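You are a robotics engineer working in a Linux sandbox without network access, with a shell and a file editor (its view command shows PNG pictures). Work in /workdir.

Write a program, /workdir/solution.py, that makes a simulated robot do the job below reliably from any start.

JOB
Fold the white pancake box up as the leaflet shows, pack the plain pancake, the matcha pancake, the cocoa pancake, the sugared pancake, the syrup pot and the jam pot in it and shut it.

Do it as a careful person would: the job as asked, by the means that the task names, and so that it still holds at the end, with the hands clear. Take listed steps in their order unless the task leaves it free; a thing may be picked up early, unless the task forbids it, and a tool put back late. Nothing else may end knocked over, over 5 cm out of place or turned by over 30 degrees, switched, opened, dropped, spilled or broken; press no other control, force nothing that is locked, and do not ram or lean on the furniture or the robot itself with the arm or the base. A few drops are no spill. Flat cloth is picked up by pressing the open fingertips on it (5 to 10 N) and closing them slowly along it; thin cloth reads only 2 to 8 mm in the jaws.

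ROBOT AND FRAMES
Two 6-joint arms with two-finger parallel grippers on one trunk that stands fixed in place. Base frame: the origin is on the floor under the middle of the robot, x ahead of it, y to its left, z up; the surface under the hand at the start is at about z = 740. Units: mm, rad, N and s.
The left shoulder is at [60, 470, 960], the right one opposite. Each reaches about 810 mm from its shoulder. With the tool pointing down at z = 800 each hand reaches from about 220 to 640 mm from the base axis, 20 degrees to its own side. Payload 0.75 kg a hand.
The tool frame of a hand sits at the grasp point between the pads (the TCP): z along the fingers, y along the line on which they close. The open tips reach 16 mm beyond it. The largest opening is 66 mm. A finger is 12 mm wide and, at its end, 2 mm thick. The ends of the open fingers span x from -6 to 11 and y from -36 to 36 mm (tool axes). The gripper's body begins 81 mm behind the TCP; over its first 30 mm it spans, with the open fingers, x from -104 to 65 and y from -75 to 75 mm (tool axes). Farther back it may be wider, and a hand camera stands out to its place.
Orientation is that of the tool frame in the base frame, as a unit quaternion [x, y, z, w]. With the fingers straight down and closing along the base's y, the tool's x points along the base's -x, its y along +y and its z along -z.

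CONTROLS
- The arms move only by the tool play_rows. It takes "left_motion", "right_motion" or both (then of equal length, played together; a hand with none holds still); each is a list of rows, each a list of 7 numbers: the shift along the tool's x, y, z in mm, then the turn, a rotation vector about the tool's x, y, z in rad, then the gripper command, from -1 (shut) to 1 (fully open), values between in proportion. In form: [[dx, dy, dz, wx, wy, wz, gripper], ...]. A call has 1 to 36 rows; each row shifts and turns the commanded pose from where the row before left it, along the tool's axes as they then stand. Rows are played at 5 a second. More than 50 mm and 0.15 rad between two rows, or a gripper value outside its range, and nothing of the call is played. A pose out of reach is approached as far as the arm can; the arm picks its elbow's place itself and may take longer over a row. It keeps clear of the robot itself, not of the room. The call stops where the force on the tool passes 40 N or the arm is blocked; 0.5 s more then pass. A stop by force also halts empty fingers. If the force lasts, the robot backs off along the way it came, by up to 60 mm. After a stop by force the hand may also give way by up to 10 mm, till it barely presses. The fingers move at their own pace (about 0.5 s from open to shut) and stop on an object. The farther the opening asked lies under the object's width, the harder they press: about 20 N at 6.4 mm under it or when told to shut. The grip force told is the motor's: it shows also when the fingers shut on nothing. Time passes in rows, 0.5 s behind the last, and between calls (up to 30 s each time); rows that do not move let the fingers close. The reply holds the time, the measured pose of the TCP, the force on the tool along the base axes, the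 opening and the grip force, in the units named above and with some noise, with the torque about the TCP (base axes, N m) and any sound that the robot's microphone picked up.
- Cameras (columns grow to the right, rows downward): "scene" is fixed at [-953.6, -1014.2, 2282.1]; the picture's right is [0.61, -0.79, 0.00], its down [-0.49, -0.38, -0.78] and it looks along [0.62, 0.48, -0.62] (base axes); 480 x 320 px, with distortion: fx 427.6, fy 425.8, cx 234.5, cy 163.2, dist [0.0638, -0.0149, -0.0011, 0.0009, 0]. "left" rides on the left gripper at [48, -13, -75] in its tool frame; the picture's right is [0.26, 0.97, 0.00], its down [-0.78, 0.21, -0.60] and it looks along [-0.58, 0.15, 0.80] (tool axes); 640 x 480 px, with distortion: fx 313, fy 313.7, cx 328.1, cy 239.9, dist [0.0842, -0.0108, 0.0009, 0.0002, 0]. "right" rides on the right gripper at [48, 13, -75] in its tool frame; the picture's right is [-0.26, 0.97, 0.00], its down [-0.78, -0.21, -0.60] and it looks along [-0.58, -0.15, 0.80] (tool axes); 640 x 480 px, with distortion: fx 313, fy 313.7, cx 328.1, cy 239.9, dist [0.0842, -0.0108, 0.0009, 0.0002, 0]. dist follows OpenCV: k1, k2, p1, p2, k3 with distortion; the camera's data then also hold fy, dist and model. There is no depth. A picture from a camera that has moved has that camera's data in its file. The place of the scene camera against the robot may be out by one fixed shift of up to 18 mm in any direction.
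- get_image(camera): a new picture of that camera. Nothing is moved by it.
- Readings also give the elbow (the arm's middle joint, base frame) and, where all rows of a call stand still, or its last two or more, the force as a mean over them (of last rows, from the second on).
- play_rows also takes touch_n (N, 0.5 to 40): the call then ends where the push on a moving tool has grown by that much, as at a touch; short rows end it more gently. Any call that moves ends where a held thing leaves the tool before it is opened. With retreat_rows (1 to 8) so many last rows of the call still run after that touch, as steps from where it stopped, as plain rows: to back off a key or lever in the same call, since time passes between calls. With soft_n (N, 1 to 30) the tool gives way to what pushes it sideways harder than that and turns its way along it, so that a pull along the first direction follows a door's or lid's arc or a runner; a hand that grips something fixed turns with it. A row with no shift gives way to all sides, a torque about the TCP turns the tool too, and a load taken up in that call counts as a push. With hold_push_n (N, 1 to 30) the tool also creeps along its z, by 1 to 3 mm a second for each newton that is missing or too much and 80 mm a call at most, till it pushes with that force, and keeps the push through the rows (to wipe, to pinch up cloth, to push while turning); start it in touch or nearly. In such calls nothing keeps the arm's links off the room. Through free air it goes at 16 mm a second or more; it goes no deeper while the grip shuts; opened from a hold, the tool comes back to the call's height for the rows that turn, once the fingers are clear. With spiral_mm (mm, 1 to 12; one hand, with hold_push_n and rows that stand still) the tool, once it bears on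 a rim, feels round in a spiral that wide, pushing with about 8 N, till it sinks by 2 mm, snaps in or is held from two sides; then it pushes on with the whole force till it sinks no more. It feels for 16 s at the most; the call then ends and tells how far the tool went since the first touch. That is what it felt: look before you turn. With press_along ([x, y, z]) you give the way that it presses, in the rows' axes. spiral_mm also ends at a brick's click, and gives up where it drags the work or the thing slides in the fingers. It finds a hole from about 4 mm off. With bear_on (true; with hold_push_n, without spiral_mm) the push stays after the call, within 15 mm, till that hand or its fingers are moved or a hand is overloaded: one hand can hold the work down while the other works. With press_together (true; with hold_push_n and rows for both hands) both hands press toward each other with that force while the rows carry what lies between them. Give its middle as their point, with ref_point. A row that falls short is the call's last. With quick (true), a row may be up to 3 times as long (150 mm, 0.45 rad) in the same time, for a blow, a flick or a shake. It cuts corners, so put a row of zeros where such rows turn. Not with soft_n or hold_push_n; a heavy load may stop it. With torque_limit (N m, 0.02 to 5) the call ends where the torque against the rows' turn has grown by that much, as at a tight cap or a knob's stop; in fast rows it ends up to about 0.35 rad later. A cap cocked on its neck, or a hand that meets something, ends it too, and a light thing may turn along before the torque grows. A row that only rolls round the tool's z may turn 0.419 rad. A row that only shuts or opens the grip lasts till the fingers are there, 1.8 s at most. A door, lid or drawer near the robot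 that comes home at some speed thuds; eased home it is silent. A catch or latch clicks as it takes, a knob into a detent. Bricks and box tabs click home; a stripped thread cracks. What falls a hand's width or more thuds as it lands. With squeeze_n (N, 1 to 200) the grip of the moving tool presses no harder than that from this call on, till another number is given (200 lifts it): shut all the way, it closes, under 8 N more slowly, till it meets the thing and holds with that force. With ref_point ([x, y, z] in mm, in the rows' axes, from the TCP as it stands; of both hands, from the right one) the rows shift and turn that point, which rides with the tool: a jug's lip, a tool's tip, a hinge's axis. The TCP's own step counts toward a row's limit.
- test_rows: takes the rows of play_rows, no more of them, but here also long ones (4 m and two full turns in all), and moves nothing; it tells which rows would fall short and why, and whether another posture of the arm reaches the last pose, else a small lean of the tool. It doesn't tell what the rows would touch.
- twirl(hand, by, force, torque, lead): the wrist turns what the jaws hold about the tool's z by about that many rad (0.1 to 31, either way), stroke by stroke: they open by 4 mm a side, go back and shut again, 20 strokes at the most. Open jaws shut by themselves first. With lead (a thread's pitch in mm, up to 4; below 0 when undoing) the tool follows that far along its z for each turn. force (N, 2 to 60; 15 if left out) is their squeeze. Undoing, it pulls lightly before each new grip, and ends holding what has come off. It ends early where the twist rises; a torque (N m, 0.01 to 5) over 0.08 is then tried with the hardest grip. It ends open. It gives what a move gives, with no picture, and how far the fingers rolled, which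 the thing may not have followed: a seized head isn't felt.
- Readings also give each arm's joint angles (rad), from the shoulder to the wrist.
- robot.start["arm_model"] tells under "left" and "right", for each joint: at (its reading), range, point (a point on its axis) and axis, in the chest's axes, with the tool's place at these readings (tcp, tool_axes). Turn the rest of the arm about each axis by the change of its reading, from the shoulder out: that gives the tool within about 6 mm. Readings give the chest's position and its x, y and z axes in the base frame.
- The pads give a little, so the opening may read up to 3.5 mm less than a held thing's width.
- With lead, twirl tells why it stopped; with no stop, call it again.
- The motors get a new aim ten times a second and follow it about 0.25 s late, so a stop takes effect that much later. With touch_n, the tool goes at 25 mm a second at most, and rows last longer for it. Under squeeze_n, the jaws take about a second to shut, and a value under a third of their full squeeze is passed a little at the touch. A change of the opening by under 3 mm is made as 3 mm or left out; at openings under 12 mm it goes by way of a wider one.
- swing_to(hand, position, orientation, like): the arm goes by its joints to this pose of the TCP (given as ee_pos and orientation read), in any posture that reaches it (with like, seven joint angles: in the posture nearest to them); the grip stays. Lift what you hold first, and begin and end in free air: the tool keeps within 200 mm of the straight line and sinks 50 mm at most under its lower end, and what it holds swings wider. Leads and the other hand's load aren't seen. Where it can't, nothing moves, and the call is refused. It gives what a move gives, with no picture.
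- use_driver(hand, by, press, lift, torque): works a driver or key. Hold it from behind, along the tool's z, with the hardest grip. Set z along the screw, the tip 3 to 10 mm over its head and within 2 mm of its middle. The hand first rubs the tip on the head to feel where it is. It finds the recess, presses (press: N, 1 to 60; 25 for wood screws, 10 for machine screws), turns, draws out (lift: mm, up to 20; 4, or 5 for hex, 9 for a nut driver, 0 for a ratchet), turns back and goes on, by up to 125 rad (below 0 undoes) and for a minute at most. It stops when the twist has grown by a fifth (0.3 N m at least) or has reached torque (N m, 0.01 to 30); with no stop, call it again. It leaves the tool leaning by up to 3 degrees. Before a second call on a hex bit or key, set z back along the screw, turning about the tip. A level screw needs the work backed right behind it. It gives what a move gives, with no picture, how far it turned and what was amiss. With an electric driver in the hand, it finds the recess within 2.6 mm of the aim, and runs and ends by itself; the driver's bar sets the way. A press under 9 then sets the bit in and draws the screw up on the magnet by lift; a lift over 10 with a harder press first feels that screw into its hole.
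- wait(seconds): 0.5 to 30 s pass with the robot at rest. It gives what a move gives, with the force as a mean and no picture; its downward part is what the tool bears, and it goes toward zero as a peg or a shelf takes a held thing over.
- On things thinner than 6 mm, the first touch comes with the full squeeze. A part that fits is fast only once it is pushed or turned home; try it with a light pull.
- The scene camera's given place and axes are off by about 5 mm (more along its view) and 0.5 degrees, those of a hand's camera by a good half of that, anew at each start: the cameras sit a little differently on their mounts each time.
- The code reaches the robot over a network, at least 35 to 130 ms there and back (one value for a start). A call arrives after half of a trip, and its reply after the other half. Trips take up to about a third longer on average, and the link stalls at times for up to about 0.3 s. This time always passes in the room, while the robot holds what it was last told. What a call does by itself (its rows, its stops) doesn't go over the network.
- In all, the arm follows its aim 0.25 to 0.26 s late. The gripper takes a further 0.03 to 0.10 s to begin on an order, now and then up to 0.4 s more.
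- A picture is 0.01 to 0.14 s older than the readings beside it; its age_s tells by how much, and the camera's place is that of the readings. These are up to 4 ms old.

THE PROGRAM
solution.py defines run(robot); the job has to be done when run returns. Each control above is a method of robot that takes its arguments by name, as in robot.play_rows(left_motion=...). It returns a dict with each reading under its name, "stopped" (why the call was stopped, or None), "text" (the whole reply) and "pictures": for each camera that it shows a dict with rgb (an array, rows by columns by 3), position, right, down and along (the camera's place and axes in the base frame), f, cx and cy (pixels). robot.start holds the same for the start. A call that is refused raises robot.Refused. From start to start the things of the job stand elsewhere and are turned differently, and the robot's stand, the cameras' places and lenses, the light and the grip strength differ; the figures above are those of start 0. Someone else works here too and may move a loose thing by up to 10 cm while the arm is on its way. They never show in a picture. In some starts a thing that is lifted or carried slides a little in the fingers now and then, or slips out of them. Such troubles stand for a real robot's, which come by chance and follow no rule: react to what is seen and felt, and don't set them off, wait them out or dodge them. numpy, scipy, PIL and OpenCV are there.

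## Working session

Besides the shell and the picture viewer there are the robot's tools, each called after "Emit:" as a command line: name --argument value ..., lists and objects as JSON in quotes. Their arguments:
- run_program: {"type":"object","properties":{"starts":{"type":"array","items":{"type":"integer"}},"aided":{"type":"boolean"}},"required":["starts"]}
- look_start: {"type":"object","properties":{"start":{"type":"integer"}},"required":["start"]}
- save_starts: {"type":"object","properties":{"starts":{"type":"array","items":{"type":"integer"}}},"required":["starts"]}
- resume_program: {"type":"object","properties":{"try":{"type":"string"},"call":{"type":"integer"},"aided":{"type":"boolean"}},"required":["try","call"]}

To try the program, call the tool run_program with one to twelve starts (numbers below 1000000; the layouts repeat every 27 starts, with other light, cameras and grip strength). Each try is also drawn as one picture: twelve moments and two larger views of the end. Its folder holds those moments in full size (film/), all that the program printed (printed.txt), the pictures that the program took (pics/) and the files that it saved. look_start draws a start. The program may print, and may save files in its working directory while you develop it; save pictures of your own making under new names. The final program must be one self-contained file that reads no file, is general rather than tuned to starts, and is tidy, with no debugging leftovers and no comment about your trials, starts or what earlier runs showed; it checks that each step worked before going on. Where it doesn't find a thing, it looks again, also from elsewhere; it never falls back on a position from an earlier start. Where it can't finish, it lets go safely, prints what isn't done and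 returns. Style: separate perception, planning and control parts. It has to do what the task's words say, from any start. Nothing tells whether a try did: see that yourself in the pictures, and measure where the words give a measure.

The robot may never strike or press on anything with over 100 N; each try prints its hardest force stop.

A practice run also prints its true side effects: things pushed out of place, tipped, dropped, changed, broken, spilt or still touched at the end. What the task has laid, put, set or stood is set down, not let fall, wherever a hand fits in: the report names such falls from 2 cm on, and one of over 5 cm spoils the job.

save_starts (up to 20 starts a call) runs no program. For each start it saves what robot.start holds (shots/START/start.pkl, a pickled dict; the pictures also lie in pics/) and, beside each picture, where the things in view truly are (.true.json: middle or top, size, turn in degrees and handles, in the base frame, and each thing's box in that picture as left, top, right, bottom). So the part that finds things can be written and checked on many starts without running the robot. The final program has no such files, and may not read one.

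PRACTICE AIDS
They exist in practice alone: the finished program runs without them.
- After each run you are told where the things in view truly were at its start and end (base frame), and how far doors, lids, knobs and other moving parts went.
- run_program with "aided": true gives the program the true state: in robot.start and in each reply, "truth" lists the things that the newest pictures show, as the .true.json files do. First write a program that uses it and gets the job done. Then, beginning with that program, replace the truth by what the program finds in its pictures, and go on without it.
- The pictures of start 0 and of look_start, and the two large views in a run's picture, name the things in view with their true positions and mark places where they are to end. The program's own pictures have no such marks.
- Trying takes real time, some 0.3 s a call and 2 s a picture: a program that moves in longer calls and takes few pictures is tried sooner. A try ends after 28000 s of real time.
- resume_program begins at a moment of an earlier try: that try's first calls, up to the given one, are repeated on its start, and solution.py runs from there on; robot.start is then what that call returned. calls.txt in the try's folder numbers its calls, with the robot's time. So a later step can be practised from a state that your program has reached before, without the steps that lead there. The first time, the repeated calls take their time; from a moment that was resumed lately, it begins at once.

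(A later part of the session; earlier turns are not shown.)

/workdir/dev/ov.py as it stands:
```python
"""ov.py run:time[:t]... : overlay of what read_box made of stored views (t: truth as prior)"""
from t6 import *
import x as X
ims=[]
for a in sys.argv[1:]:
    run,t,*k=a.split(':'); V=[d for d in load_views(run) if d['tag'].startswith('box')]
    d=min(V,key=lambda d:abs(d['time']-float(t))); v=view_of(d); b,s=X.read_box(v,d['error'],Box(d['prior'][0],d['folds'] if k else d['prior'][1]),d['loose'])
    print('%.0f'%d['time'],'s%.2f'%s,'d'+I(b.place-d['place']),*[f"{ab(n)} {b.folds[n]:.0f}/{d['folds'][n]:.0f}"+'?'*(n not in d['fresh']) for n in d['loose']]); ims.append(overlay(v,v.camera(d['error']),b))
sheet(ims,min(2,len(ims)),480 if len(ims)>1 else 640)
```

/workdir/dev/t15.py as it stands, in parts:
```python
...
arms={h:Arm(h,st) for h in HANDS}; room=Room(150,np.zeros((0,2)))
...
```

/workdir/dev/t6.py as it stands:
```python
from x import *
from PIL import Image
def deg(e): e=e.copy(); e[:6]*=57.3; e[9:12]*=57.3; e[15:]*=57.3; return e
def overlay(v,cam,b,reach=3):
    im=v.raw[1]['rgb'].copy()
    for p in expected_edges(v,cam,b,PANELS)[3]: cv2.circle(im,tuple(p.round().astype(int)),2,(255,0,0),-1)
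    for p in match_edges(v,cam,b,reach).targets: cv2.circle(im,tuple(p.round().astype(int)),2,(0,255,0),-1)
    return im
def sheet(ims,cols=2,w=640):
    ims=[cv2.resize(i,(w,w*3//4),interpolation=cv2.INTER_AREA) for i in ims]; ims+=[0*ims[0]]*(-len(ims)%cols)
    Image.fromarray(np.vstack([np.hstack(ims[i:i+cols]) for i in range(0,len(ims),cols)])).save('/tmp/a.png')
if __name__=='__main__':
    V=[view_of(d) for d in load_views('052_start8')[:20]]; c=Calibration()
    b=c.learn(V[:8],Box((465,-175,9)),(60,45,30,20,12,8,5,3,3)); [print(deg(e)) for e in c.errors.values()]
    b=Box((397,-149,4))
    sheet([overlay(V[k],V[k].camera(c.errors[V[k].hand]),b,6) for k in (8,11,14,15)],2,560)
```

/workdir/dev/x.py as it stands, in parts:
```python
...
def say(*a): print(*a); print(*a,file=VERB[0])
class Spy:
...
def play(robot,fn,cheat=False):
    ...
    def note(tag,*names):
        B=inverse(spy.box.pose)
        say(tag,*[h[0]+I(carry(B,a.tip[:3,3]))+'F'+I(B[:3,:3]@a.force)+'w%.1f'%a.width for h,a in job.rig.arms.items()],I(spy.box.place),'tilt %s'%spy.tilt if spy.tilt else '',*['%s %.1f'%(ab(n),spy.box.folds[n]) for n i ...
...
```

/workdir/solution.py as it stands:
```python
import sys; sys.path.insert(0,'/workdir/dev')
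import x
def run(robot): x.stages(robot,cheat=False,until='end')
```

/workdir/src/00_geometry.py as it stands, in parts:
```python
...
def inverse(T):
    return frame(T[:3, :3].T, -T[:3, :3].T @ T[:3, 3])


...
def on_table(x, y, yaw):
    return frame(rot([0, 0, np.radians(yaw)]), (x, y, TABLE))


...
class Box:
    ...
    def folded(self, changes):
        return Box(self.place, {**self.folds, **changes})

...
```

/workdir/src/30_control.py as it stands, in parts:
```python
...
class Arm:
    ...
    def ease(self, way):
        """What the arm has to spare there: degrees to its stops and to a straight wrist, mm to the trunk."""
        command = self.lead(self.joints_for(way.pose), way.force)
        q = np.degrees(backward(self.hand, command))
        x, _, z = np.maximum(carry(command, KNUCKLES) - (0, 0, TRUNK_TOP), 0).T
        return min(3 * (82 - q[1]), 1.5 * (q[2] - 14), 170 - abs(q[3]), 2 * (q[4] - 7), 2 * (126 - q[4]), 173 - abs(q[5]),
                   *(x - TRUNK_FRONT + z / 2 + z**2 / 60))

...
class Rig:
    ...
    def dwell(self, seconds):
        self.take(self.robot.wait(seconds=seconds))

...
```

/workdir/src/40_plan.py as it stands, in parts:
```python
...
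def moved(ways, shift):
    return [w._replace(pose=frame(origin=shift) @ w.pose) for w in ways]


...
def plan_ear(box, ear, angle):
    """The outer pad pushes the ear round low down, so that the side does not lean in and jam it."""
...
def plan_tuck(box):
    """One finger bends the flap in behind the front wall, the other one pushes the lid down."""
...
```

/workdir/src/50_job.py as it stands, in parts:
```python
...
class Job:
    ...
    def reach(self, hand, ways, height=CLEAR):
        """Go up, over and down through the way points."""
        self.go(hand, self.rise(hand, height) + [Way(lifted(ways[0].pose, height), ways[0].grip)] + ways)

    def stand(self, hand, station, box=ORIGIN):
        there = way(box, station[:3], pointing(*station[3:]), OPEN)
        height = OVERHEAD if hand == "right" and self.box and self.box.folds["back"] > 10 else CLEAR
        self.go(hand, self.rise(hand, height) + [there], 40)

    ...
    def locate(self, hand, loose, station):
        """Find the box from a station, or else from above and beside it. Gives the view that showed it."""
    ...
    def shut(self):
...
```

```bash
cd /workdir; dev/lg 8 'calib' | sed -n '/start33/,/start34/p;/start41/,/start43/p'; tail -25 runs/071_start33/verb.txt; echo; tail -60 runs/071_start41/verb.txt | cut -c1-200
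```

```text
== 071_start33
 odd 299 r d(-1 0 0) s0.95 nfe 0/-16
   ! 579 heard: click, click
 packed pla(55 25 15) mat(-55 29 15) coc(-54 -31 15) sug(54 -33 15) syr(-2 -29 15) jam(0 26 15)
 odd 1183 r d(-1 1 0) s1.00 lid 90/82
ALL DONE
fs 154>87, ns 154>88, fbe 152>89, nbe 152>88, ffe 152>88, nfe 152>87, front 92>33, back 88>44, nw 152>87, fw 152>85, flap 108>55
lay_out/53 far_side/71 near_side/98 back_ears/118 front_ears/146 front/197 back/215 lid/240 pack/355 shut/374
== 071_start34
== 071_start41
 drag (441 -138 34) > (441 -138 0) 1
 odd 79 r d(71 7 -17) s0.11
 drag (372 -133 15) > (372 -135 0) 1
 odd 99 r d(42 2 -8) s0.15
 drag (325 -140 9) > (392 -135 0) 2
 odd 365 r d(0 1 0) s0.93 nfe 0/-21
 odd 572 l d(0 1 0) s0.81 top 21/4? inner 4/23?
 odd 608 l d(0 -1 0) s0.79 top 21/4? inner 5/23?
   ! 646 heard: click, click
 packed pla(-55 -33 15) mat(-54 27 15) coc(53 -31 15) sug(46 27 15) syr(-6 24 15) jam(-1 -30 15)
SETBACK 1230 the lid does not stay shut ['shut:465'] (361 -32 -2) top 87 back 88 lid 93 nbe 90 fs 90 fbe 90 fw 88
ALL DONE
fs 154>87, ns 154>89, fbe 152>90, nbe 152>89, ffe 152>90, nfe 152>89, front 92>34, back 88>45, nw 152>87, fw 152>86, flap 108>55
lay_out/73 far_side/91 near_side/118 back_ears/138 front_ears/167 front/218 back/236 lid/261 pack/373 shut/414
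== 071_start43
 look 1103 l (359 -19 0) d(6 -2 -1) s0.9 back 39/39? lid 17/18? flap 61/56 nw 86/88? fw 86/86?
 items 1103 jam(5 -2) syr(5 -2) mat(6 -2) sug(5 -2) pla(5 -2) coc(5 -2)
1107 pack:434 l (-34 68 180) e(-1 0 0) F(1 -4 0) w66 (353 -17 1) front 90 top 85 inner 94 flap 56 ns 90 nfe 90 nbe 88 ffe 90
 packed pla(55 25 15) mat(-55 29 15) coc(-54 -31 15) sug(54 -33 15) syr(-2 -29 15) jam(0 26 15)
CKPT pack 1107.7
1109 stand:41 l (-34 68 180) e(-1 -1 1) F(0 1 -1) w66 (353 -17 1) front 90 top 85 inner 94 flap 56 ns 90 nfe 90 nbe 88 ffe 90
 look 1109 l (359 -19 0) d(6 -2 -1) s0.8 back 40/39? lid 17/18? flap 62/56 nw 86/88? fw 86/86?
1119 hold:71 l (-23 76 70) e(-1 0 1) F(-1 1 0) w0 (353 -17 1) front 90 top 85 inner 94 ns 90 nfe 90 nbe 88 fs 89 ffe 90
1121 hold:72 l (-23 76 58) e(1 -1 0) F(5 -5 11) w0 (353 -17 1) front 89 top 85 inner 94 ns 90 nfe 90 nbe 88 fs 89 ffe 90
1131 shut:450 r (5 -76 74) e(3 2 2) F(2 0 0) w66 (353 -16 1) front 90 top 85 inner 94 back 90 lid 27 nfe 90 nbe 90 fbe 90
1133 shut:451 r (5 -64 63) e(1 0 0) F(-1 -3 1) w66 (353 -16 1) front 89 top 85 inner 94 back 90 lid 53 flap 56 nfe 90 fbe 90
1137 shut:452 l (5 25 163) e(0 -1 -1) F(-2 2 -2) w60 (353 -8 0) back 90 lid 49 flap 56 nbe 90 nw 88 fs 89 fbe 90 fw 87
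1139 shut:453 l (4 32 123) e(2 -1 2) F(1 2 1) w60 (354 -15 0) top 85 inner 94 back 88 lid 57 flap 81 nbe 90 fbe 90 fw 88
1141 shut:454 l (8 20 108) e(-4 -6 4) F(2 1 1) w61 (351 -14 1) top 85 back 89 lid 58 flap 125 nbe 90 nw 88 fbe 90 fw 88
1141 shut:454 r (7 -66 63) e(-1 3 1) F(0 -5 0) w66 (351 -14 1) top 85 back 89 lid 58 flap 125 nbe 90 nw 88 fbe 90 fw 88
1144 shut:456 l (9 30 73) e(-5 -8 6) F(-1 2 0) w57 (350 -12 1) front 90 top 85 inner 94 back 90 lid 67 flap 127 nbe 90 fbe 90
1148 shut:457 l (4 39 59) e(-1 -9 18) F(0 1 20) w66 (354 -9 0) tilt 1 front 90 top 85 inner 94 back 87 lid 83 flap 102 nbe 89 fbe 89
1148 shut:457 r (5 -71 63) e(-1 3 1) F(1 0 -1) w66 (354 -9 0) tilt 1 front 90 top 85 inner 94 back 87 lid 83 flap 102 nbe 89 fbe 89
1172 shut:459 l (3 39 120) e(-1 0 1) F(2 -3 0) w61 (355 -9 0) front 90 top 85 inner 94 back 87 lid 82 flap 93 nbe 89 fbe 89
1174 shut:460 r (4 -131 83) e(0 1 0) F(0 0 0) w66 (355 -9 0) front 90 top 85 inner 94 back 87 lid 82 flap 93 nbe 89 fbe 89
1178 stand:41 l (-25 379 260) e(2 -1 1) F(-1 -1 -2) w66 (355 -9 0) back 87 lid 82 ns 90 nbe 89 nw 88 fs 89 fbe 89 fw 88
1183 stand:41 r (35 -220 315) e(1 1 -1) F(3 1 1) w66 (355 -9 0) top 85 back 87 lid 82 nbe 89 nw 88 fbe 89 fw 88
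 look 1183 r (359 -11 0) d(4 -2 0) s1.0 back 86/87 lid 90/82
CKPT shut 1184.7
ALL DONE

1122 pick:401 l (40 387 27) e(-3 0 0) F(-2 2 0) w66 (360 -37 -2) front 90 top 87 back 40 lid 17 flap 57 nw 88 ffe 90 fw 87
1124 pick:394 l (40 387 27) e(-2 1 0) F(0 0 -1) w66 (360 -37 -2) front 90 top 87 back 40 lid 17 flap 57 nw 88 ffe 90 fw 87
1125 pick:394 l (40 387 27) e(-1 0 0) F(3 0 -2) w66 (360 -37 -2) front 90 top 87 back 40 lid 17 flap 57 nw 88 ffe 90 fw 87
 items 1125 mat(0 7)
1127 pick:401 l (40 387 14) e(0 0 0) F(3 -1 0) w66 (360 -37 -2) front 90 top 87 back 40 lid 17 flap 57 nw 88 ffe 90 fw 87
1130 pick:404 l (40 387 14) e(0 1 1) F(2 -1 -1) w49 (360 -37 -2) front 90 top 87 back 40 lid 17 flap 57 nw 88 ffe 90 fw 87
   jump matcha pancake (413 341 756) (339 100 814) 1
   jump matcha pancake (339 100 814) (307 -9 823) 0
1142 put:420 l (-51 33 80) e(0 0 1) F(-1 0 -1) w49 (360 -37 -2) front 90 top 87 inner 92 back 40 ns 90 nfe 90 nbe 89 ffe 90
1145 put:424 l (-51 33 14) e(0 1 -1) F(5 -6 2) w49 (360 -37 -2) front 90 top 87 inner 92 back 40 ns 90 nfe 90 nbe 89 ffe 90
1148 put:426 l (-51 33 80) e(0 0 -1) F(1 -1 0) w62 (360 -37 -2) front 90 top 87 inner 92 back 40 ns 90 nfe 90 nbe 89 ffe 90
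1151 stand:41 l (-37 75 180) e(1 -1 0) F(2 -1 1) w66 (360 -37 -2) front 90 top 87 inner 92 flap 57 ns 90 nfe 90 nbe 89 ffe 90
 look 1151 l (365 -32 -1) d(5 5 1) s0.7 back 39/40? lid 19/17? flap 58/57 nw 87/88? fw 88/87?
 items 1151 mat(5 5) syr(5 6) sug(5 6) jam(5 7) coc(5 6) pla(6 6)
1155 pack:434 l (-37 75 180) e(1 -1 -1) F(2 -3 1) w66 (360 -37 -2) front 90 top 87 inner 92 flap 57 ns 90 nfe 90 nbe 89 ffe 90
 packed pla(-55 -33 15) mat(-54 27 15) coc(53 -31 15) sug(46 27 15) syr(-6 24 15) jam(-1 -30 15)
CKPT pack 1156.5
1158 stand:41 l (-36 74 180) e(0 0 0) F(3 -4 1) w66 (360 -37 -2) front 90 top 87 inner 92 flap 57 ns 90 nfe 90 nbe 89 ffe 90
 look 1158 l (365 -32 -1) d(5 5 1) s0.8 back 40/40? lid 19/17? flap 60/57 nw 87/88? fw 88/87?
1166 hold:71 l (-26 83 70) e(-1 1 0) F(-2 2 0) w0 (360 -37 -2) front 90 top 87 inner 92 ns 90 nfe 90 nbe 89 fs 89 ffe 90
1169 hold:72 l (-26 83 58) e(0 -1 0) F(5 -5 10) w0 (360 -37 -2) front 89 top 87 inner 92 ns 90 nfe 90 nbe 89 fs 89 ffe 90
1178 shut:450 r (7 -68 74) e(2 -1 1) F(1 1 1) w66 (360 -37 -2) front 89 top 87 inner 92 back 90 lid 26 nfe 90 nbe 90 fbe 90
1180 shut:451 r (6 -56 63) e(3 -1 1) F(0 -1 2) w66 (360 -37 -2) front 89 top 87 inner 92 back 90 lid 52 flap 57 nfe 90 fbe 90
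1184 shut:452 l (3 35 163) e(0 0 3) F(-3 6 -1) w60 (361 -30 -3) back 90 lid 47 flap 57 nbe 90 nw 88 fs 89 fbe 90 fw 87
1187 shut:453 l (3 41 123) e(1 2 1) F(2 -1 2) w60 (361 -37 -3) top 87 inner 92 back 89 lid 56 flap 81 nbe 90 fbe 90 fw 87
1189 shut:454 l (7 30 108) e(-4 -6 4) F(3 -1 2) w60 (358 -36 -2) top 87 inner 92 back 88 lid 59 flap 122 nbe 90 nw 88 fbe 90
1189 shut:454 r (8 -57 63) e(0 1 1) F(1 -4 -1) w66 (358 -36 -2) top 87 inner 92 back 88 lid 59 flap 122 nbe 90 nw 88 fbe 90
1192 shut:456 l (6 41 73) e(-5 -8 5) F(-1 1 2) w56 (358 -36 -2) front 90 top 87 inner 92 back 90 lid 69 flap 125 nbe 90 fbe 90
1196 shut:457 l (3 50 59) e(-1 0 -1) F(4 -6 10) w60 (361 -32 -2) front 90 top 87 inner 92 back 90 lid 92 flap 88 nfe 90 fbe 92
1196 shut:457 r (6 -61 63) e(2 0 2) F(0 2 -1) w66 (361 -32 -2) front 90 top 87 inner 92 back 90 lid 92 flap 88 nfe 90 fbe 92
1219 shut:459 l (3 50 120) e(0 0 -1) F(3 -5 0) w60 (361 -32 -2) front 90 top 87 inner 92 back 88 lid 93 flap 87 nbe 90 fbe 90
1221 shut:460 r (7 -121 83) e(1 0 -1) F(-2 0 -2) w66 (361 -32 -2) front 90 top 87 inner 92 back 88 lid 93 flap 87 nbe 90 fbe 90
1225 stand:41 l (-45 401 260) e(-2 -1 1) F(2 -1 0) w66 (361 -32 -2) back 88 lid 93 ns 90 nbe 90 nw 88 fs 90 fbe 90 fw 88
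1230 stand:41 r (38 -209 315) e(1 -1 0) F(2 0 1) w66 (361 -32 -2) top 87 back 88 lid 93 nbe 90 fs 90 fbe 90 fw 88
 look 1230 r (368 -26 -1) d(7 6 1) s0.9 back 84/88 lid 90/93
SETBACK 1230 the lid does not stay shut ['shut:465'] (361 -32 -2) top 87 back 88 lid 93 nbe 90 fs 90 fbe 90 fw 88
1233 retreat:111 r (29 -231 354) e(0 -1 0) F(0 1 0) w66 (361 -32 -2) front 90 top 87 back 88 lid 93 nfe 90 nbe 90 fbe 90
1238 stand:41 r (-18 -369 260) e(-1 0 0) F(3 0 2) w66 (361 -32 -2) front 90 top 87 inner 92 back 88 nfe 90 nbe 90 fbe 90
1241 retreat:111 l (-55 404 305) e(-2 1 0) F(0 0 0) w66 (361 -32 -2) front 90 top 87 back 88 lid 93 nfe 90 nbe 90 fbe 90
1242 stand:41 l (-45 401 260) e(-1 0 1) F(-1 1 -1) w66 (361 -32 -2) front 90 top 87 inner 92 back 88 nfe 90 nbe 90 fbe 90
1246 stand:41 l (-35 76 180) e(-1 2 0) F(-2 2 -1) w66 (361 -32 -2) front 90 top 87 inner 92 back 87 lid 93 flap 87 ns 90 nfe 90 nw 88
 look 1246 l (366 -27 -1) d(5 5 1) s0.9 back 88/87 lid 96/93 flap 90/87 nw 90/88 fw 90/88?
1254 hold:71 l (-26 83 70) e(3 1 0) F(1 -1 0) w0 (361 -32 -2) front 90 top 87 inner 92 back 87 lid 93 flap 87 nfe 90 nw 88 ffe 90
1257 hold:72 l (-26 83 58) e(2 2 0) F(1 1 13) w0 (361 -32 -2) front 90 top 87 inner 92 back 87 lid 93 flap 87 nfe 90 nw 88 ffe 90
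1267 shut:450 r (6 -67 74) e(2 1 2) F(2 0 -1) w66 (361 -32 -2) front 90 top 87 inner 92 back 88 lid 93 flap 87 nfe 90 fbe 90
1268 shut:451 r (5 -55 63) e(1 -1 0) F(-1 -1 0) w66 (361 -32 -2) front 90 top 87 inner 92 back 88 lid 93 flap 87 nfe 90 fbe 90
1272 shut:452 l (4 68 112) e(1 3 -3) F(-2 3 0) w60 (361 -32 -2) front 90 top 87 inner 92 back 88 lid 92 flap 87 nbe 90 fbe 90
1275 shut:453 l (4 53 84) e(1 0 0) F(4 -5 1) w60 (361 -32 -2) front 90 top 87 inner 92 back 88 lid 92 flap 87 nbe 90 fbe 90
1277 shut:454 l (5 32 84) e(-6 -7 2) F(0 -1 -1) w60 (360 -27 -3) front 90 top 87 inner 92 back 88 lid 92 flap 87 nbe 90 fbe 90
1277 shut:454 r (8 -60 63) e(-3 4 1) F(1 -1 -1) w66 (360 -27 -3) front 90 top 87 inner 92 back 88 lid 92 flap 87 nbe 90 fbe 90
1279 shut:456 l (5 38 73) e(-4 -8 2) F(3 -3 0) w55 (360 -27 -3) front 90 top 87 inner 92 back 88 lid 92 flap 87 nbe 90 fbe 90
1283 shut:457 l (4 50 59) e(0 1 -2) F(5 -6 11) w60 (360 -27 -3) front 90 top 87 inner 92 back 88 lid 95 flap 85 ffe 90 fbe 90
1283 shut:457 r (8 -60 63) e(1 1 1) F(0 1 -1) w66 (360 -27 -3) front 90 top 87 inner 92 back 88 lid 95 flap 85 ffe 90 fbe 90
1306 shut:459 l (4 50 120) e(1 1 -2) F(3 -5 0) w60 (360 -27 -3) front 90 top 87 inner 92 back 89 lid 94 flap 86 nbe 90 fbe 90
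1309 shut:460 r (9 -120 83) e(0 0 -2) F(-1 0 -1) w66 (360 -27 -3) front 90 top 87 inner 92 back 89 lid 94 flap 86 nbe 90 fbe 90
1312 stand:41 l (-51 395 260) e(0 -1 -1) F(1 -1 0) w66 (360 -27 -3) back 89 lid 94 ns 90 nbe 90 nw 88 fs 90 fbe 90 fw 88
1317 stand:41 r (42 -208 315) e(0 0 0) F(3 1 1) w66 (360 -27 -3) top 87 back 89 lid 94 nbe 90 fs 90 fbe 90 fw 88
 look 1317 r (367 -21 -2) d(7 6 1) s0.9 back 84/89 lid 90/94
CKPT shut 1319.4
ALL DONE
```

```bash
cd /workdir; ls runs/071_start33 runs/071_start33/film; ls runs/071_start33/pics | tail -12; cd dev; python ov.py 071_start33:1109 071_start33:1183 071_start41:1230 071_start41:1246; cd ..; for s in 28 29 34 43 53; do echo $s; grep -E 'shut:45[4679] l' runs/071_start$s/verb.txt | cut -c1-170; done
```

```text
runs/071_start33:
calls.txt
film
film.png
log.txt
pics
printed.txt
solution.py
verb.txt
views.pkl

runs/071_start33/film:
00_0s.png
01_39s.png
02_82s.png
03_130s.png
04_202s.png
05_289s.png
06_406s.png
07_559s.png
08_786s.png
09_922s.png
10_1087s.png
11_1185s.png
407_left.json
407_left.png
411_left.json
411_left.png
428_right.json
428_right.png
430_left.json
430_left.png
431_right.json
431_right.png
432_scene.json
432_scene.png
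1109 s0.83 d(6 -2 -1) back 40/39? lid 17/18? flap 62/56 nw 86/88? fw 86/86?
1183 s1.00 d(4 -2 0) back 86/87 lid 90/82
1230 s0.93 d(7 6 1) back 84/88 lid 90/93
1246 s0.92 d(5 5 1) back 88/87 lid 96/93 flap 90/87 nw 90/88 fw 90/88?
28
1111 shut:454 l (8 27 108) e(-3 -6 3) F(3 0 2) w60 (348 -18 0) top 88 inner 92 back 90 lid 56 flap 119 nbe 90 nw 88 fbe 90
1114 shut:456 l (8 37 73) e(-4 -7 5) F(0 1 3) w56 (348 -17 0) front 90 top 88 inner 92 back 90 lid 69 flap 121 nbe 90 fbe 90
1118 shut:457 l (5 47 59) e(-1 0 -2) F(1 -1 6) w60 (350 -14 -1) front 90 top 88 inner 92 back 90 lid 92 flap 88 nbe 90 fbe 90
1141 shut:459 l (5 47 120) e(0 0 -1) F(2 -5 1) w60 (350 -14 -1) front 90 top 88 inner 92 back 88 lid 92 flap 88 nbe 90 fbe 90
29
1234 shut:454 l (6 23 108) e(-3 -5 5) F(-1 6 1) w60 (356 -21 2) top 88 inner 92 back 88 lid 58 flap 124 nbe 90 fbe 90 fw 87
1237 shut:456 l (7 34 73) e(-4 -9 5) F(0 1 2) w56 (356 -21 2) front 90 top 88 inner 92 back 90 lid 68 flap 128 nbe 90 fbe 90
1241 shut:457 l (3 45 59) e(0 -1 -2) F(1 -3 9) w61 (359 -19 1) front 90 top 88 inner 92 back 90 lid 92 flap 88 nbe 90 fbe 92
1264 shut:459 l (3 45 120) e(1 -2 0) F(-1 1 -1) w61 (359 -19 1) front 90 top 88 inner 92 back 88 lid 92 flap 88 nbe 90 fbe 90
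34
1170 shut:454 l (4 22 108) e(-3 -4 5) F(2 1 2) w61 (351 -16 2) top 87 inner 92 back 89 lid 59 flap 120 nbe 90 nw 88 fbe 90
1173 shut:456 l (4 32 73) e(-4 -7 4) F(2 0 1) w55 (351 -15 2) front 90 top 87 inner 92 back 90 lid 70 flap 123 nbe 90 fbe 90
1176 shut:457 l (3 42 59) e(-2 -1 -2) F(4 -6 11) w60 (352 -12 2) front 90 top 87 inner 92 back 90 lid 92 flap 88 nbe 90 fbe 90
1200 shut:459 l (3 42 120) e(0 -1 1) F(0 0 0) w60 (352 -12 2) front 90 top 87 inner 92 back 88 lid 92 flap 88 nbe 90 fbe 90
43
1185 shut:454 l (-1 26 108) e(-3 -5 5) F(3 1 2) w60 (363 -21 0) top 86 inner 94 back 90 lid 58 flap 121 nbe 90 nw 88 fbe 90
1188 shut:456 l (0 36 73) e(-5 -8 5) F(1 0 1) w56 (362 -20 0) front 90 top 86 inner 94 back 90 lid 69 flap 123 nbe 90 fbe 90
1192 shut:457 l (-3 45 59) e(-1 -1 -2) F(3 -5 11) w60 (365 -16 0) front 90 top 86 inner 94 back 90 lid 92 flap 88 nbe 90 fbe 90
1215 shut:459 l (-3 45 120) e(-1 -1 2) F(-1 1 -1) w60 (365 -16 0) front 90 top 86 inner 94 back 88 lid 93 flap 87 nbe 90 fbe 90
53
1277 shut:454 l (11 21 108) e(-4 -5 5) F(-1 5 1) w61 (343 -15 2) top 86 back 90 lid 53 flap 123 nbe 90 nw 88 fbe 90 fw 88
1280 shut:456 l (12 28 73) e(-5 -8 8) F(0 2 2) w56 (342 -11 2) front 90 top 86 inner 93 back 90 lid 66 flap 127 nbe 90 fbe 90
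1284 shut:457 l (8 41 59) e(0 -8 16) F(-1 0 17) w66 (346 -11 1) front 90 top 86 inner 93 back 87 lid 84 flap 101 nbe 89 fbe 89
1307 shut:459 l (8 42 120) e(-1 1 1) F(-2 3 -1) w61 (346 -12 1) front 90 top 86 inner 93 back 88 lid 92 flap 88 nbe 90 fbe 90
```

View /tmp/a.png

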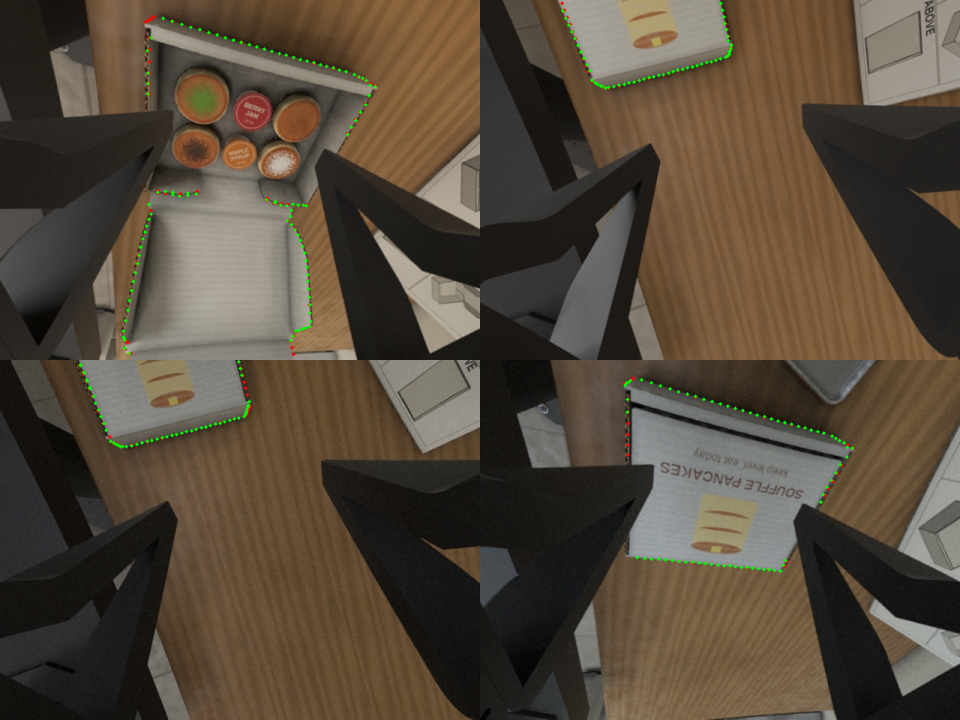

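```bash
cd /workdir; dev/lg 8 'calib' | sed -n '/start31/,/start33/p'; grep -n 'place' runs/071_start31/verb.txt; cat dev/t15.py; cat dev/e2.py | head -30; dev/lg 8 'calib|odd' | grep -E '==|drag'
```

```text
== 071_start31
 drag (431 -184 3) > (392 -135 0) 2
 odd 277 r d(0 0 -1) s0.94 ffe -19/-25
 odd 280 r d(0 0 -1) s0.91 ffe -19/-25
 odd 360 r d(0 0 0) s0.96 ffe -19/-25 nfe 0/-17
   ~ bend_ear:231 left j2 88 j3 11 j4 39 j5 66..81 j6 62
   ! 448 left hand out of reach: row 11 (row 11: joint 2 at its end (1 is at the shoulder); short by 10.0 mm and 0.0 rad)
SETBACK 449 a pose is out of reach ['fold_front_ears:245', 'crease:97', 'bend_ear:231', 'reach:36'] (417 -133 1) ns 76 nbe 88 fs 81 ffe -25 fbe 90
   ~ retreat:111 left j2 82 j3 14 j4 40 j5 67..68 j6 65
   ~ bend_ear:231 left j2 88 j3 11 j4 39 j5 66..80 j6 62
   ! 481 left hand out of reach: row 12 (row 12: joint 2 at its end (1 is at the shoulder); short by 16.0 mm and 0.017 rad)
SETBACK 482 a pose is out of reach ['fold_front_ears:245', 'crease:97', 'bend_ear:231', 'reach:36'] (416 -133 1) ns 76 nbe 88 fs 81 ffe -25 fbe 90
   ~ retreat:111 left j2 82 j3 16 j4 40 j5 66..67 j6 65
   ~ bend_ear:231 left j2 88 j3 11 j4 39 j5 66..80 j6 62
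   ! 514 left hand out of reach: row 11 (row 11: joint 2 at its end (1 is at the shoulder); short by 10.0 mm and 0.0 rad)
SETBACK 514 a pose is out of reach ['fold_front_ears:245', 'crease:97', 'bend_ear:231', 'reach:36'] (414 -134 1) ns 76 nbe 88 fs 81 ffe -25 fbe 90
   ~ retreat:111 left j2 82 j3 16 j4 40 j5 66..67 j6 65
   ~ bend_ear:231 left j2 86 j3 14 j4 39 j5 64..80 j6 63
   ! 546 left hand out of reach: row 12 (row 12: joint 2 at its end (1 is at the shoulder); short by 7.0 mm and 0.0 rad)
GIVEUP a pose is out of reach
fs 154>87 157>90, ns 154>87, fbe 152>90, nbe 152>88, ffe, ffe, ffe, ffe
lay_out/61 far_side/85 near_side/111 back_ears/131
== 071_start33
15: place (392 -135 0) spare 20 edge 205.0
47: place (392 -135 0) spare 19 edge 205.0
73: place (420 -135 0) spare 19 edge 205.0
102: place (400 -125 0) spare 26 edge 205.0
123: place (390 -128 0) spare 17 edge 205.0
141: place (390 -128 0) spare 17 edge 205.0
159: place (390 -128 0) spare 17 edge 205.0
177: place (390 -128 0) spare 17 edge 205.0
from x import *
st=pickle.load(open(glob.glob('/workdir/shots/*/start.pkl')[0],'rb'))
arms={h:Arm(h,st) for h in HANDS}; room=Room(150,np.zeros((0,2)))
if __name__=='__main__':
  for n,w in [('far',side_work('far side')),('near',side_work('near side')),('be',back_ear_work()),('front',front_work()),('wall',front_wall_work()),('lid',lid_work())]:
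    p=choose_place(arms,room,w); print(n,p,[round(spare(arms,room,w,p+(d,0,0))) for d in (-24,-16,-8,0,8,16,24)],[round(spare(arms,room,w,p+(0,d,0))) for d in (-16,16)])
import x
from x import *
def go(job,note):
    spy=job.rig.robot; side='near side'; s=-1; R=job.rig.arms['right']
    job.prepare("right", SIDE_FOLDS, side_work(side), (0, 35))
    P0=spy.box.place
    def trial(push=11,lift=3.5,roll=10,lean=8,yaw=6,down=3,centre=0,brace=.7,top=15,v=-20):
        job.box=Box(spy.box.place+x.LAST['gauge'],job.box.folds); box=job.box
        axes = rot([np.radians(roll), 0, 0]) @ pointing(90 + 90 * s, lean, 90 - yaw * s)
        reach,land,touch,swing=plan_pry(sweep(box, 4, {side: (0, top)}), side, (s * 154.6, v), axes, push, lift)
        touch[-1]=touch[-1]._replace(force=raised(touch[-1].force,-down))
        job.go('right',[Way(lifted(reach[1].pose,25),66),reach[1]]); job.go('right',[land],3); z0=R.tip[2,3]
        felt = UP * np.clip((R.tip - touch[0].pose)[2, 3], -3, 2); touch, swing = moved(touch, felt), moved(swing, felt)
        b=[job.brace('left', -brace * swing[0].force)]
        if centre:
            job.go('right',touch[:2],3); job.rig.move(right=touch[2:],left=b)
            e=centre*raised((R.tip-touch[-1].pose)[:3,3],0); touch, swing = moved(touch,e), moved(swing,e); job.go('right',touch[2:])
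        else: job.go('right',touch,3)
        z1=R.tip[2,3]; p1=carry(inverse(spy.box.pose),R.tip[:3,3]); F1=R.force
        job.rig.move(step=12,right=swing,left=b); a=spy.box.folds[side]; p2=carry(inverse(spy.box.pose),R.tip[:3,3])
        out='a %.1f up %.1f slip %.1f du %.1f dv %.1f'%(a,z1-z0,R.tip[2,3]-z0-53*sind(a),*(p2-p1)[:2])+' F'+I(F1)+I(R.force)+' box'+I(spy.box.place+x.LAST['gauge']-box.place)
        job.rig.move(right=[Way(swing[-1].pose),Way(lifted(reach[1].pose,22))],left=[job.brace('left',np.zeros(3))])
        return out
    V={'A':dict(lean=8,push=10),'B':dict(lean=3,push=10),'C':dict(lean=-2,push=10),'D':dict(lean=3,push=6)}; res={k:[] for k in V}
    for n in range(7):
        job.reach('right',plan_side(job.box,side,150)[0][0])
        for k in V:
            try: o=trial(roll=0,yaw=0,v=-5,down=4,**V[k]); print(k,o,file=x.VERB[0]); o=o.split(); res[k].append(o[1]+'/'+o[3])
            except Setback as e: say(k,e)
        if np.linalg.norm((spy.box.place-P0)*(1,1,2))>10: job.box=Box(spy.box.place+x.LAST['gauge'],job.box.folds); job.take_side('far side',P0+x.LAST['gauge']); job.prepare("right", SIDE_FOLDS, side_work(side), (0, 35)); say('reset',n)
== 071_start28
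 drag (435 -114 -17) > (435 -135 0) 1
 drag (472 -139 -8) > (392 -135 0) 2
== 071_start29
 drag (417 -109 -15) > (417 -135 0) 1
 drag (450 -137 -6) > (392 -135 0) 2
== 071_start31
 drag (431 -184 3) > (392 -135 0) 2
== 071_start33
== 071_start34
 drag (351 -175 16) > (351 -175 0) 1
== 071_start41
 drag (441 -138 34) > (441 -138 0) 1
 drag (372 -133 15) > (372 -135 0) 1
 drag (325 -140 9) > (392 -135 0) 2
== 071_start43
 drag (338 -123 -13) > (338 -135 0) 1
 drag (395 -140 -11) > (395 -140 0) 1
 drag (446 -145 -10) > (392 -135 0) 2
== 071_start53
 drag (427 -191 -38) > (427 -191 0) 1
 drag (500 -193 -21) > (500 -193 0) 1
 drag (519 -194 -1) > (392 -135 0) 2
 drag (419 -143 -5) > (392 -135 0) 2
```

```bash
cd /workdir/dev; cp -r ../src ../old/src_d; python t15.py; cat > t16.py <<'E'
from t15 import *
for ear in FRONT_EARS+BACK_EARS:
  h='left' if ear in FRONT_EARS else 'right'; us=(390,-120) if h=='left' else (400,-125)
  for a in (-12,-20,-30,-40):
    ws=plan_ear(ORIGIN.folded({ear:a}),ear,160)
    print(ear,a,[round(min(arms[h].ease(w._replace(pose=on_table(us[0]+d,us[1],0)@inverse(ORIGIN.pose)@w.pose)) for w in ws)) for d in (-24,-16,-8,0,8,16,24)])
E
python t16.py; for s in 28 29 31 33 34 41 43 53; do grep -E 'prepare|hold:72' ../runs/071_start$s/verb.txt | head -4 | tail -2 | sed 's/.*w0//'; done
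```

```text
far [ 392. -135.    0.] [38, 33, 26, 19, 10, -3, -7] [20, 6]
near [ 420. -135.    0.] [1, 9, 17, 17, 12, 8, 2] [5, 18]
be [ 400. -125.    0.] [18, 25, 28, 30, 32, 34, 32] [27, 31]
front [ 390. -120.    0.] [4, 12, 15, 16, 17, 18, 10] [15, 18]
wall [ 390. -120.    0.] [33, 38, 38, 33, 26, 19, 10] [22, 23]
lid [360. -20.   0.] [32, 29, 27, 25, 17, 6, -7] [23, 19]
far front ear -12 [25, 27, 30, 32, 29, 23, 17]
far front ear -20 [25, 27, 29, 28, 23, 16, 9]
far front ear -30 [25, 27, 27, 21, 14, 7, -3]
far front ear -40 [24, 25, 20, 13, 5, -5, -15]
near front ear -12 [4, 12, 15, 16, 17, 18, 20]
near front ear -20 [-2, 6, 14, 15, 16, 17, 18]
near front ear -30 [-7, 1, 9, 14, 15, 16, 17]
near front ear -40 [-11, -3, 5, 12, 13, 15, 16]
far back ear -12 [33, 35, 36, 38, 40, 41, 43]
far back ear -20 [33, 35, 36, 38, 39, 41, 43]
far back ear -30 [33, 35, 36, 38, 39, 41, 43]
far back ear -40 [33, 35, 36, 38, 39, 41, 43]
near back ear -12 [18, 25, 28, 30, 32, 34, 36]
near back ear -20 [13, 21, 27, 29, 31, 33, 34]
near back ear -30 [7, 15, 23, 29, 31, 32, 33]
near back ear -40 [3, 11, 19, 27, 30, 31, 32]
 (466 -138 -8) 
 (399 -136 -2) 
 (448 -137 -6) 
 (398 -136 -2) 
 (392 -138 0) 
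 (415 -135 0) fs 90 ffe -25
 (416 -132 0) ns 88 nfe -16 fs 88 ffe -15 fbe -15
 (385 -119 0) ns 75 nbe 88 fs 88 ffe -15 fbe 89
 (418 -135 1) fs 88 ffe -13
 (419 -135 2) ns 90 nfe -22 fs 88 ffe -13
 (319 -147 8) 
 (319 -147 8) 
 (449 -144 -9) 
 (449 -144 -9) 
 (520 -193 -5) 
 (520 -193 -5) 
```

```bash
cd /workdir/dev; cat > e3.py <<'E'
import x
from x import *
ST=[(0,-135,205,90,15,-90),(0,-170,130,90,22,-90),(0,-150,160,90,20,-90)]
def views(job):
    for st in ST:
        job.box=job.box.folded({**dict.fromkeys(LID_FOLDS,90),'back':88,'lid':92})
        job.locate('right',{"back": (30,96), "lid": (20,100)},st); T=job.rig.robot.box.folds
        say(st,'%.1f %.1f / %.1f %.1f'%(job.box.folds['back'],job.box.folds['lid'],T['back'],T['lid']))
def go(job,note):
    try: job.shut()
    except Setback as e: say(e)
    note('shut','back','lid','flap'); views(job)
    job.stand('right',PARK['right'])
    press=plan_tuck(job.box)[3]
    job.reach('left',moved(press[-1:],35*UP),130); job.go('left',[press[-1],press[-1]._replace(force=-12*UP)],6); note('press','back','lid','flap'); job.rig.dwell(10)
    job.stand('left',PARK['left']); views(job)
def run(robot): x.play(robot,go)
E
printf "import sys; sys.path.insert(0,'/workdir/dev')\nfrom e3 import run\n" > ../solution.py
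```

```text
(no output)
```

Emit:
resume_program --try "071_start33" --call 355 --aided true

```text
start 33: the program ran to its end; ended at 1208 s after 29 calls; force stops 0; side effects: none; picture: runs/072_start33/film.png
truly, at the start (base frame, mm): white pancake box middle [363.0, -101.0, 741.0], turned 178.0 degrees; plain pancake middle [502.0, 243.0, 756.0], turned -121.0 degrees; white pancake box inside top [363.0, -103.0, 743.0], turned 178.0 degrees; matcha pancake middle [546.0, 317.0, 756.0], turned -41.0 degrees; cocoa pancake middle [424.0, 289.0, 756.0], turned 39.0 degrees; sugared pancake middle [469.0, 363.0, 756.0], turned 119.0 degrees; syrup pot middle [347.0, 335.0, 756.0], turned 59.0 degrees; jam pot middle [391.0, 409.0, 756.0], turned 59.0 degrees; white pancake box right front ear middle [239.0, 11.0, 741.0], turned to -0.0 degrees (shut 90.0, open 0.0); white pancake box wall top middle [368.0, 37.0, 741.0], turned to -0.0 degrees (shut 90.0, open 0.0); white pancake box front wall middle [367.0, 7.0, 741.0], turned to -0.0 degrees (shut 90.0, open 0.0); white pancake box inner wall middle [369.0, 67.0, 741.0], turned to -0.0 degrees (shut 90.0, open 0.0); white pancake box right side middle [235.0, -97.0, 741.0], turned to 0.0 degrees (shut 90.0, open 0.0); white pancake box left front ear middle [495.0, 3.0, 741.0], turned to -0.0 degrees (shut 90.0, open 0.0); white pancake box right back ear middle [232.0, -204.0, 741.0], turned to 0.0 degrees (shut 90.0, open 0.0); white pancake box left side middle [491.0, -105.0, 741.0], turned to 0.0 degrees (shut 90.0, open 0.0)
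truly, at the end (base frame, mm): white pancake box middle [354.0, -7.0, 741.0], turned 180.0 degrees; plain pancake middle [409.0, 19.0, 755.0], turned -47.0 degrees; white pancake box inside top [354.0, -9.0, 743.0], turned 180.0 degrees; matcha pancake middle [299.0, 21.0, 755.0], turned -66.0 degrees; sugared pancake middle [408.0, -41.0, 755.0], turned 97.0 degrees; syrup pot middle [353.0, -38.0, 755.0], turned 23.0 degrees; jam pot middle [354.0, 19.0, 755.0], turned -8.0 degrees; white pancake box lid middle [354.0, -111.0, 859.0], turned to 46.9 degrees (shut 90.0, open 0.0); white pancake box lid flap middle [354.0, -79.0, 938.0], turned to 71.2 degrees (shut 90.0, open 0.0); white pancake box left lid wing middle [452.0, -91.0, 859.0], turned to 86.0 degrees (shut 90.0, open 0.0); white pancake box right lid wing middle [256.0, -90.0, 859.0], turned to 87.7 degrees (shut 90.0, open 0.0); white pancake box back wall middle [354.0, -105.0, 762.0], turned to 51.1 degrees (shut 90.0, open 0.0); white pancake box right side middle [252.0, -7.0, 768.0], turned to 89.4 degrees (shut 90.0, open 0.0); white pancake box wall top middle [354.0, 72.0, 795.0], turned to 84.9 degrees (shut 90.0, open 0.0); white pancake box inner wall middle [354.0, 68.0, 769.0], turned to 94.3 degrees (shut 90.0, open 0.0); white pancake box front wall middle [354.0, 75.0, 768.0], turned to 89.5 degrees (shut 90.0, open 0.0)
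truly, parts that move: white pancake box right front ear turns from 90 (shut) to 0 (open) degrees: -0 at the start, -33.2 to 146.4 on the way, 89.6 at the end; white pancake box wall top turns from 90 (shut) to 0 (open) degrees: -0 at the start, -0 to 91.8 on the way, 84.9 at the end; white pancake box front wall turns from 90 (shut) to 0 (open) degrees: -0 at the start, -0 to 90.7 on the way, 89.5 at the end; white pancake box inner wall turns from 90 (shut) to 0 (open) degrees: -0 at the start, -0 to 109.5 on the way, 94.3 at the end; white pancake box right side turns from 90 (shut) to 0 (open) degrees: 0 at the start, 0 to 148 on the way, 89.4 at the end; white pancake box left front ear turns from 90 (shut) to 0 (open) degrees: -0 at the start, -31.2 to 148.9 on the way, 89.6 at the end; white pancake box right back ear turns from 90 (shut) to 0 (open) degrees: 0 at the start, -33.1 to 149.8 on the way, 88.3 at the end; white pancake box left side turns from 90 (shut) to 0 (open) degrees: 0 at the start, 0 to 147.6 on the way, 89.4 at the end
```

```bash
cd /workdir; dev/lg 1
```

```text
== 072_start33
 odd 1183 r d(0 -6 0) s0.98 back 58/51 lid 41/47
the lid does not stay shut
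shut l(-22 376 262)F(0 0 1)w65.6 r(36 -221 314)F(1 1 0)w66.0 (354 -7 0)  back 51.1 lid 46.9 flap 71.2
(0, -135, 205, 90, 15, -90) 52.2 46.2 / 51.1 46.9
 odd 1193 r d(0 -1 0) s0.10 back 58/51 lid 32/47
 odd 1193 r d(-37 100 7) s0.19 back 88/51 lid 92/47
 odd 1199 r d(2 -13 -4) s0.21 back 86/51 lid 92/47
 odd 1199 r d(-63 -49 0) s0.28 back 30/51 lid 38/47
 odd 1205 r d(0 -13 -1) s0.24 back 30/51 lid 24/47
 odd 1205 r d(38 12 -19) s0.29 back 94/51 lid 92/47
GIVEUP the box is not to be made out
```

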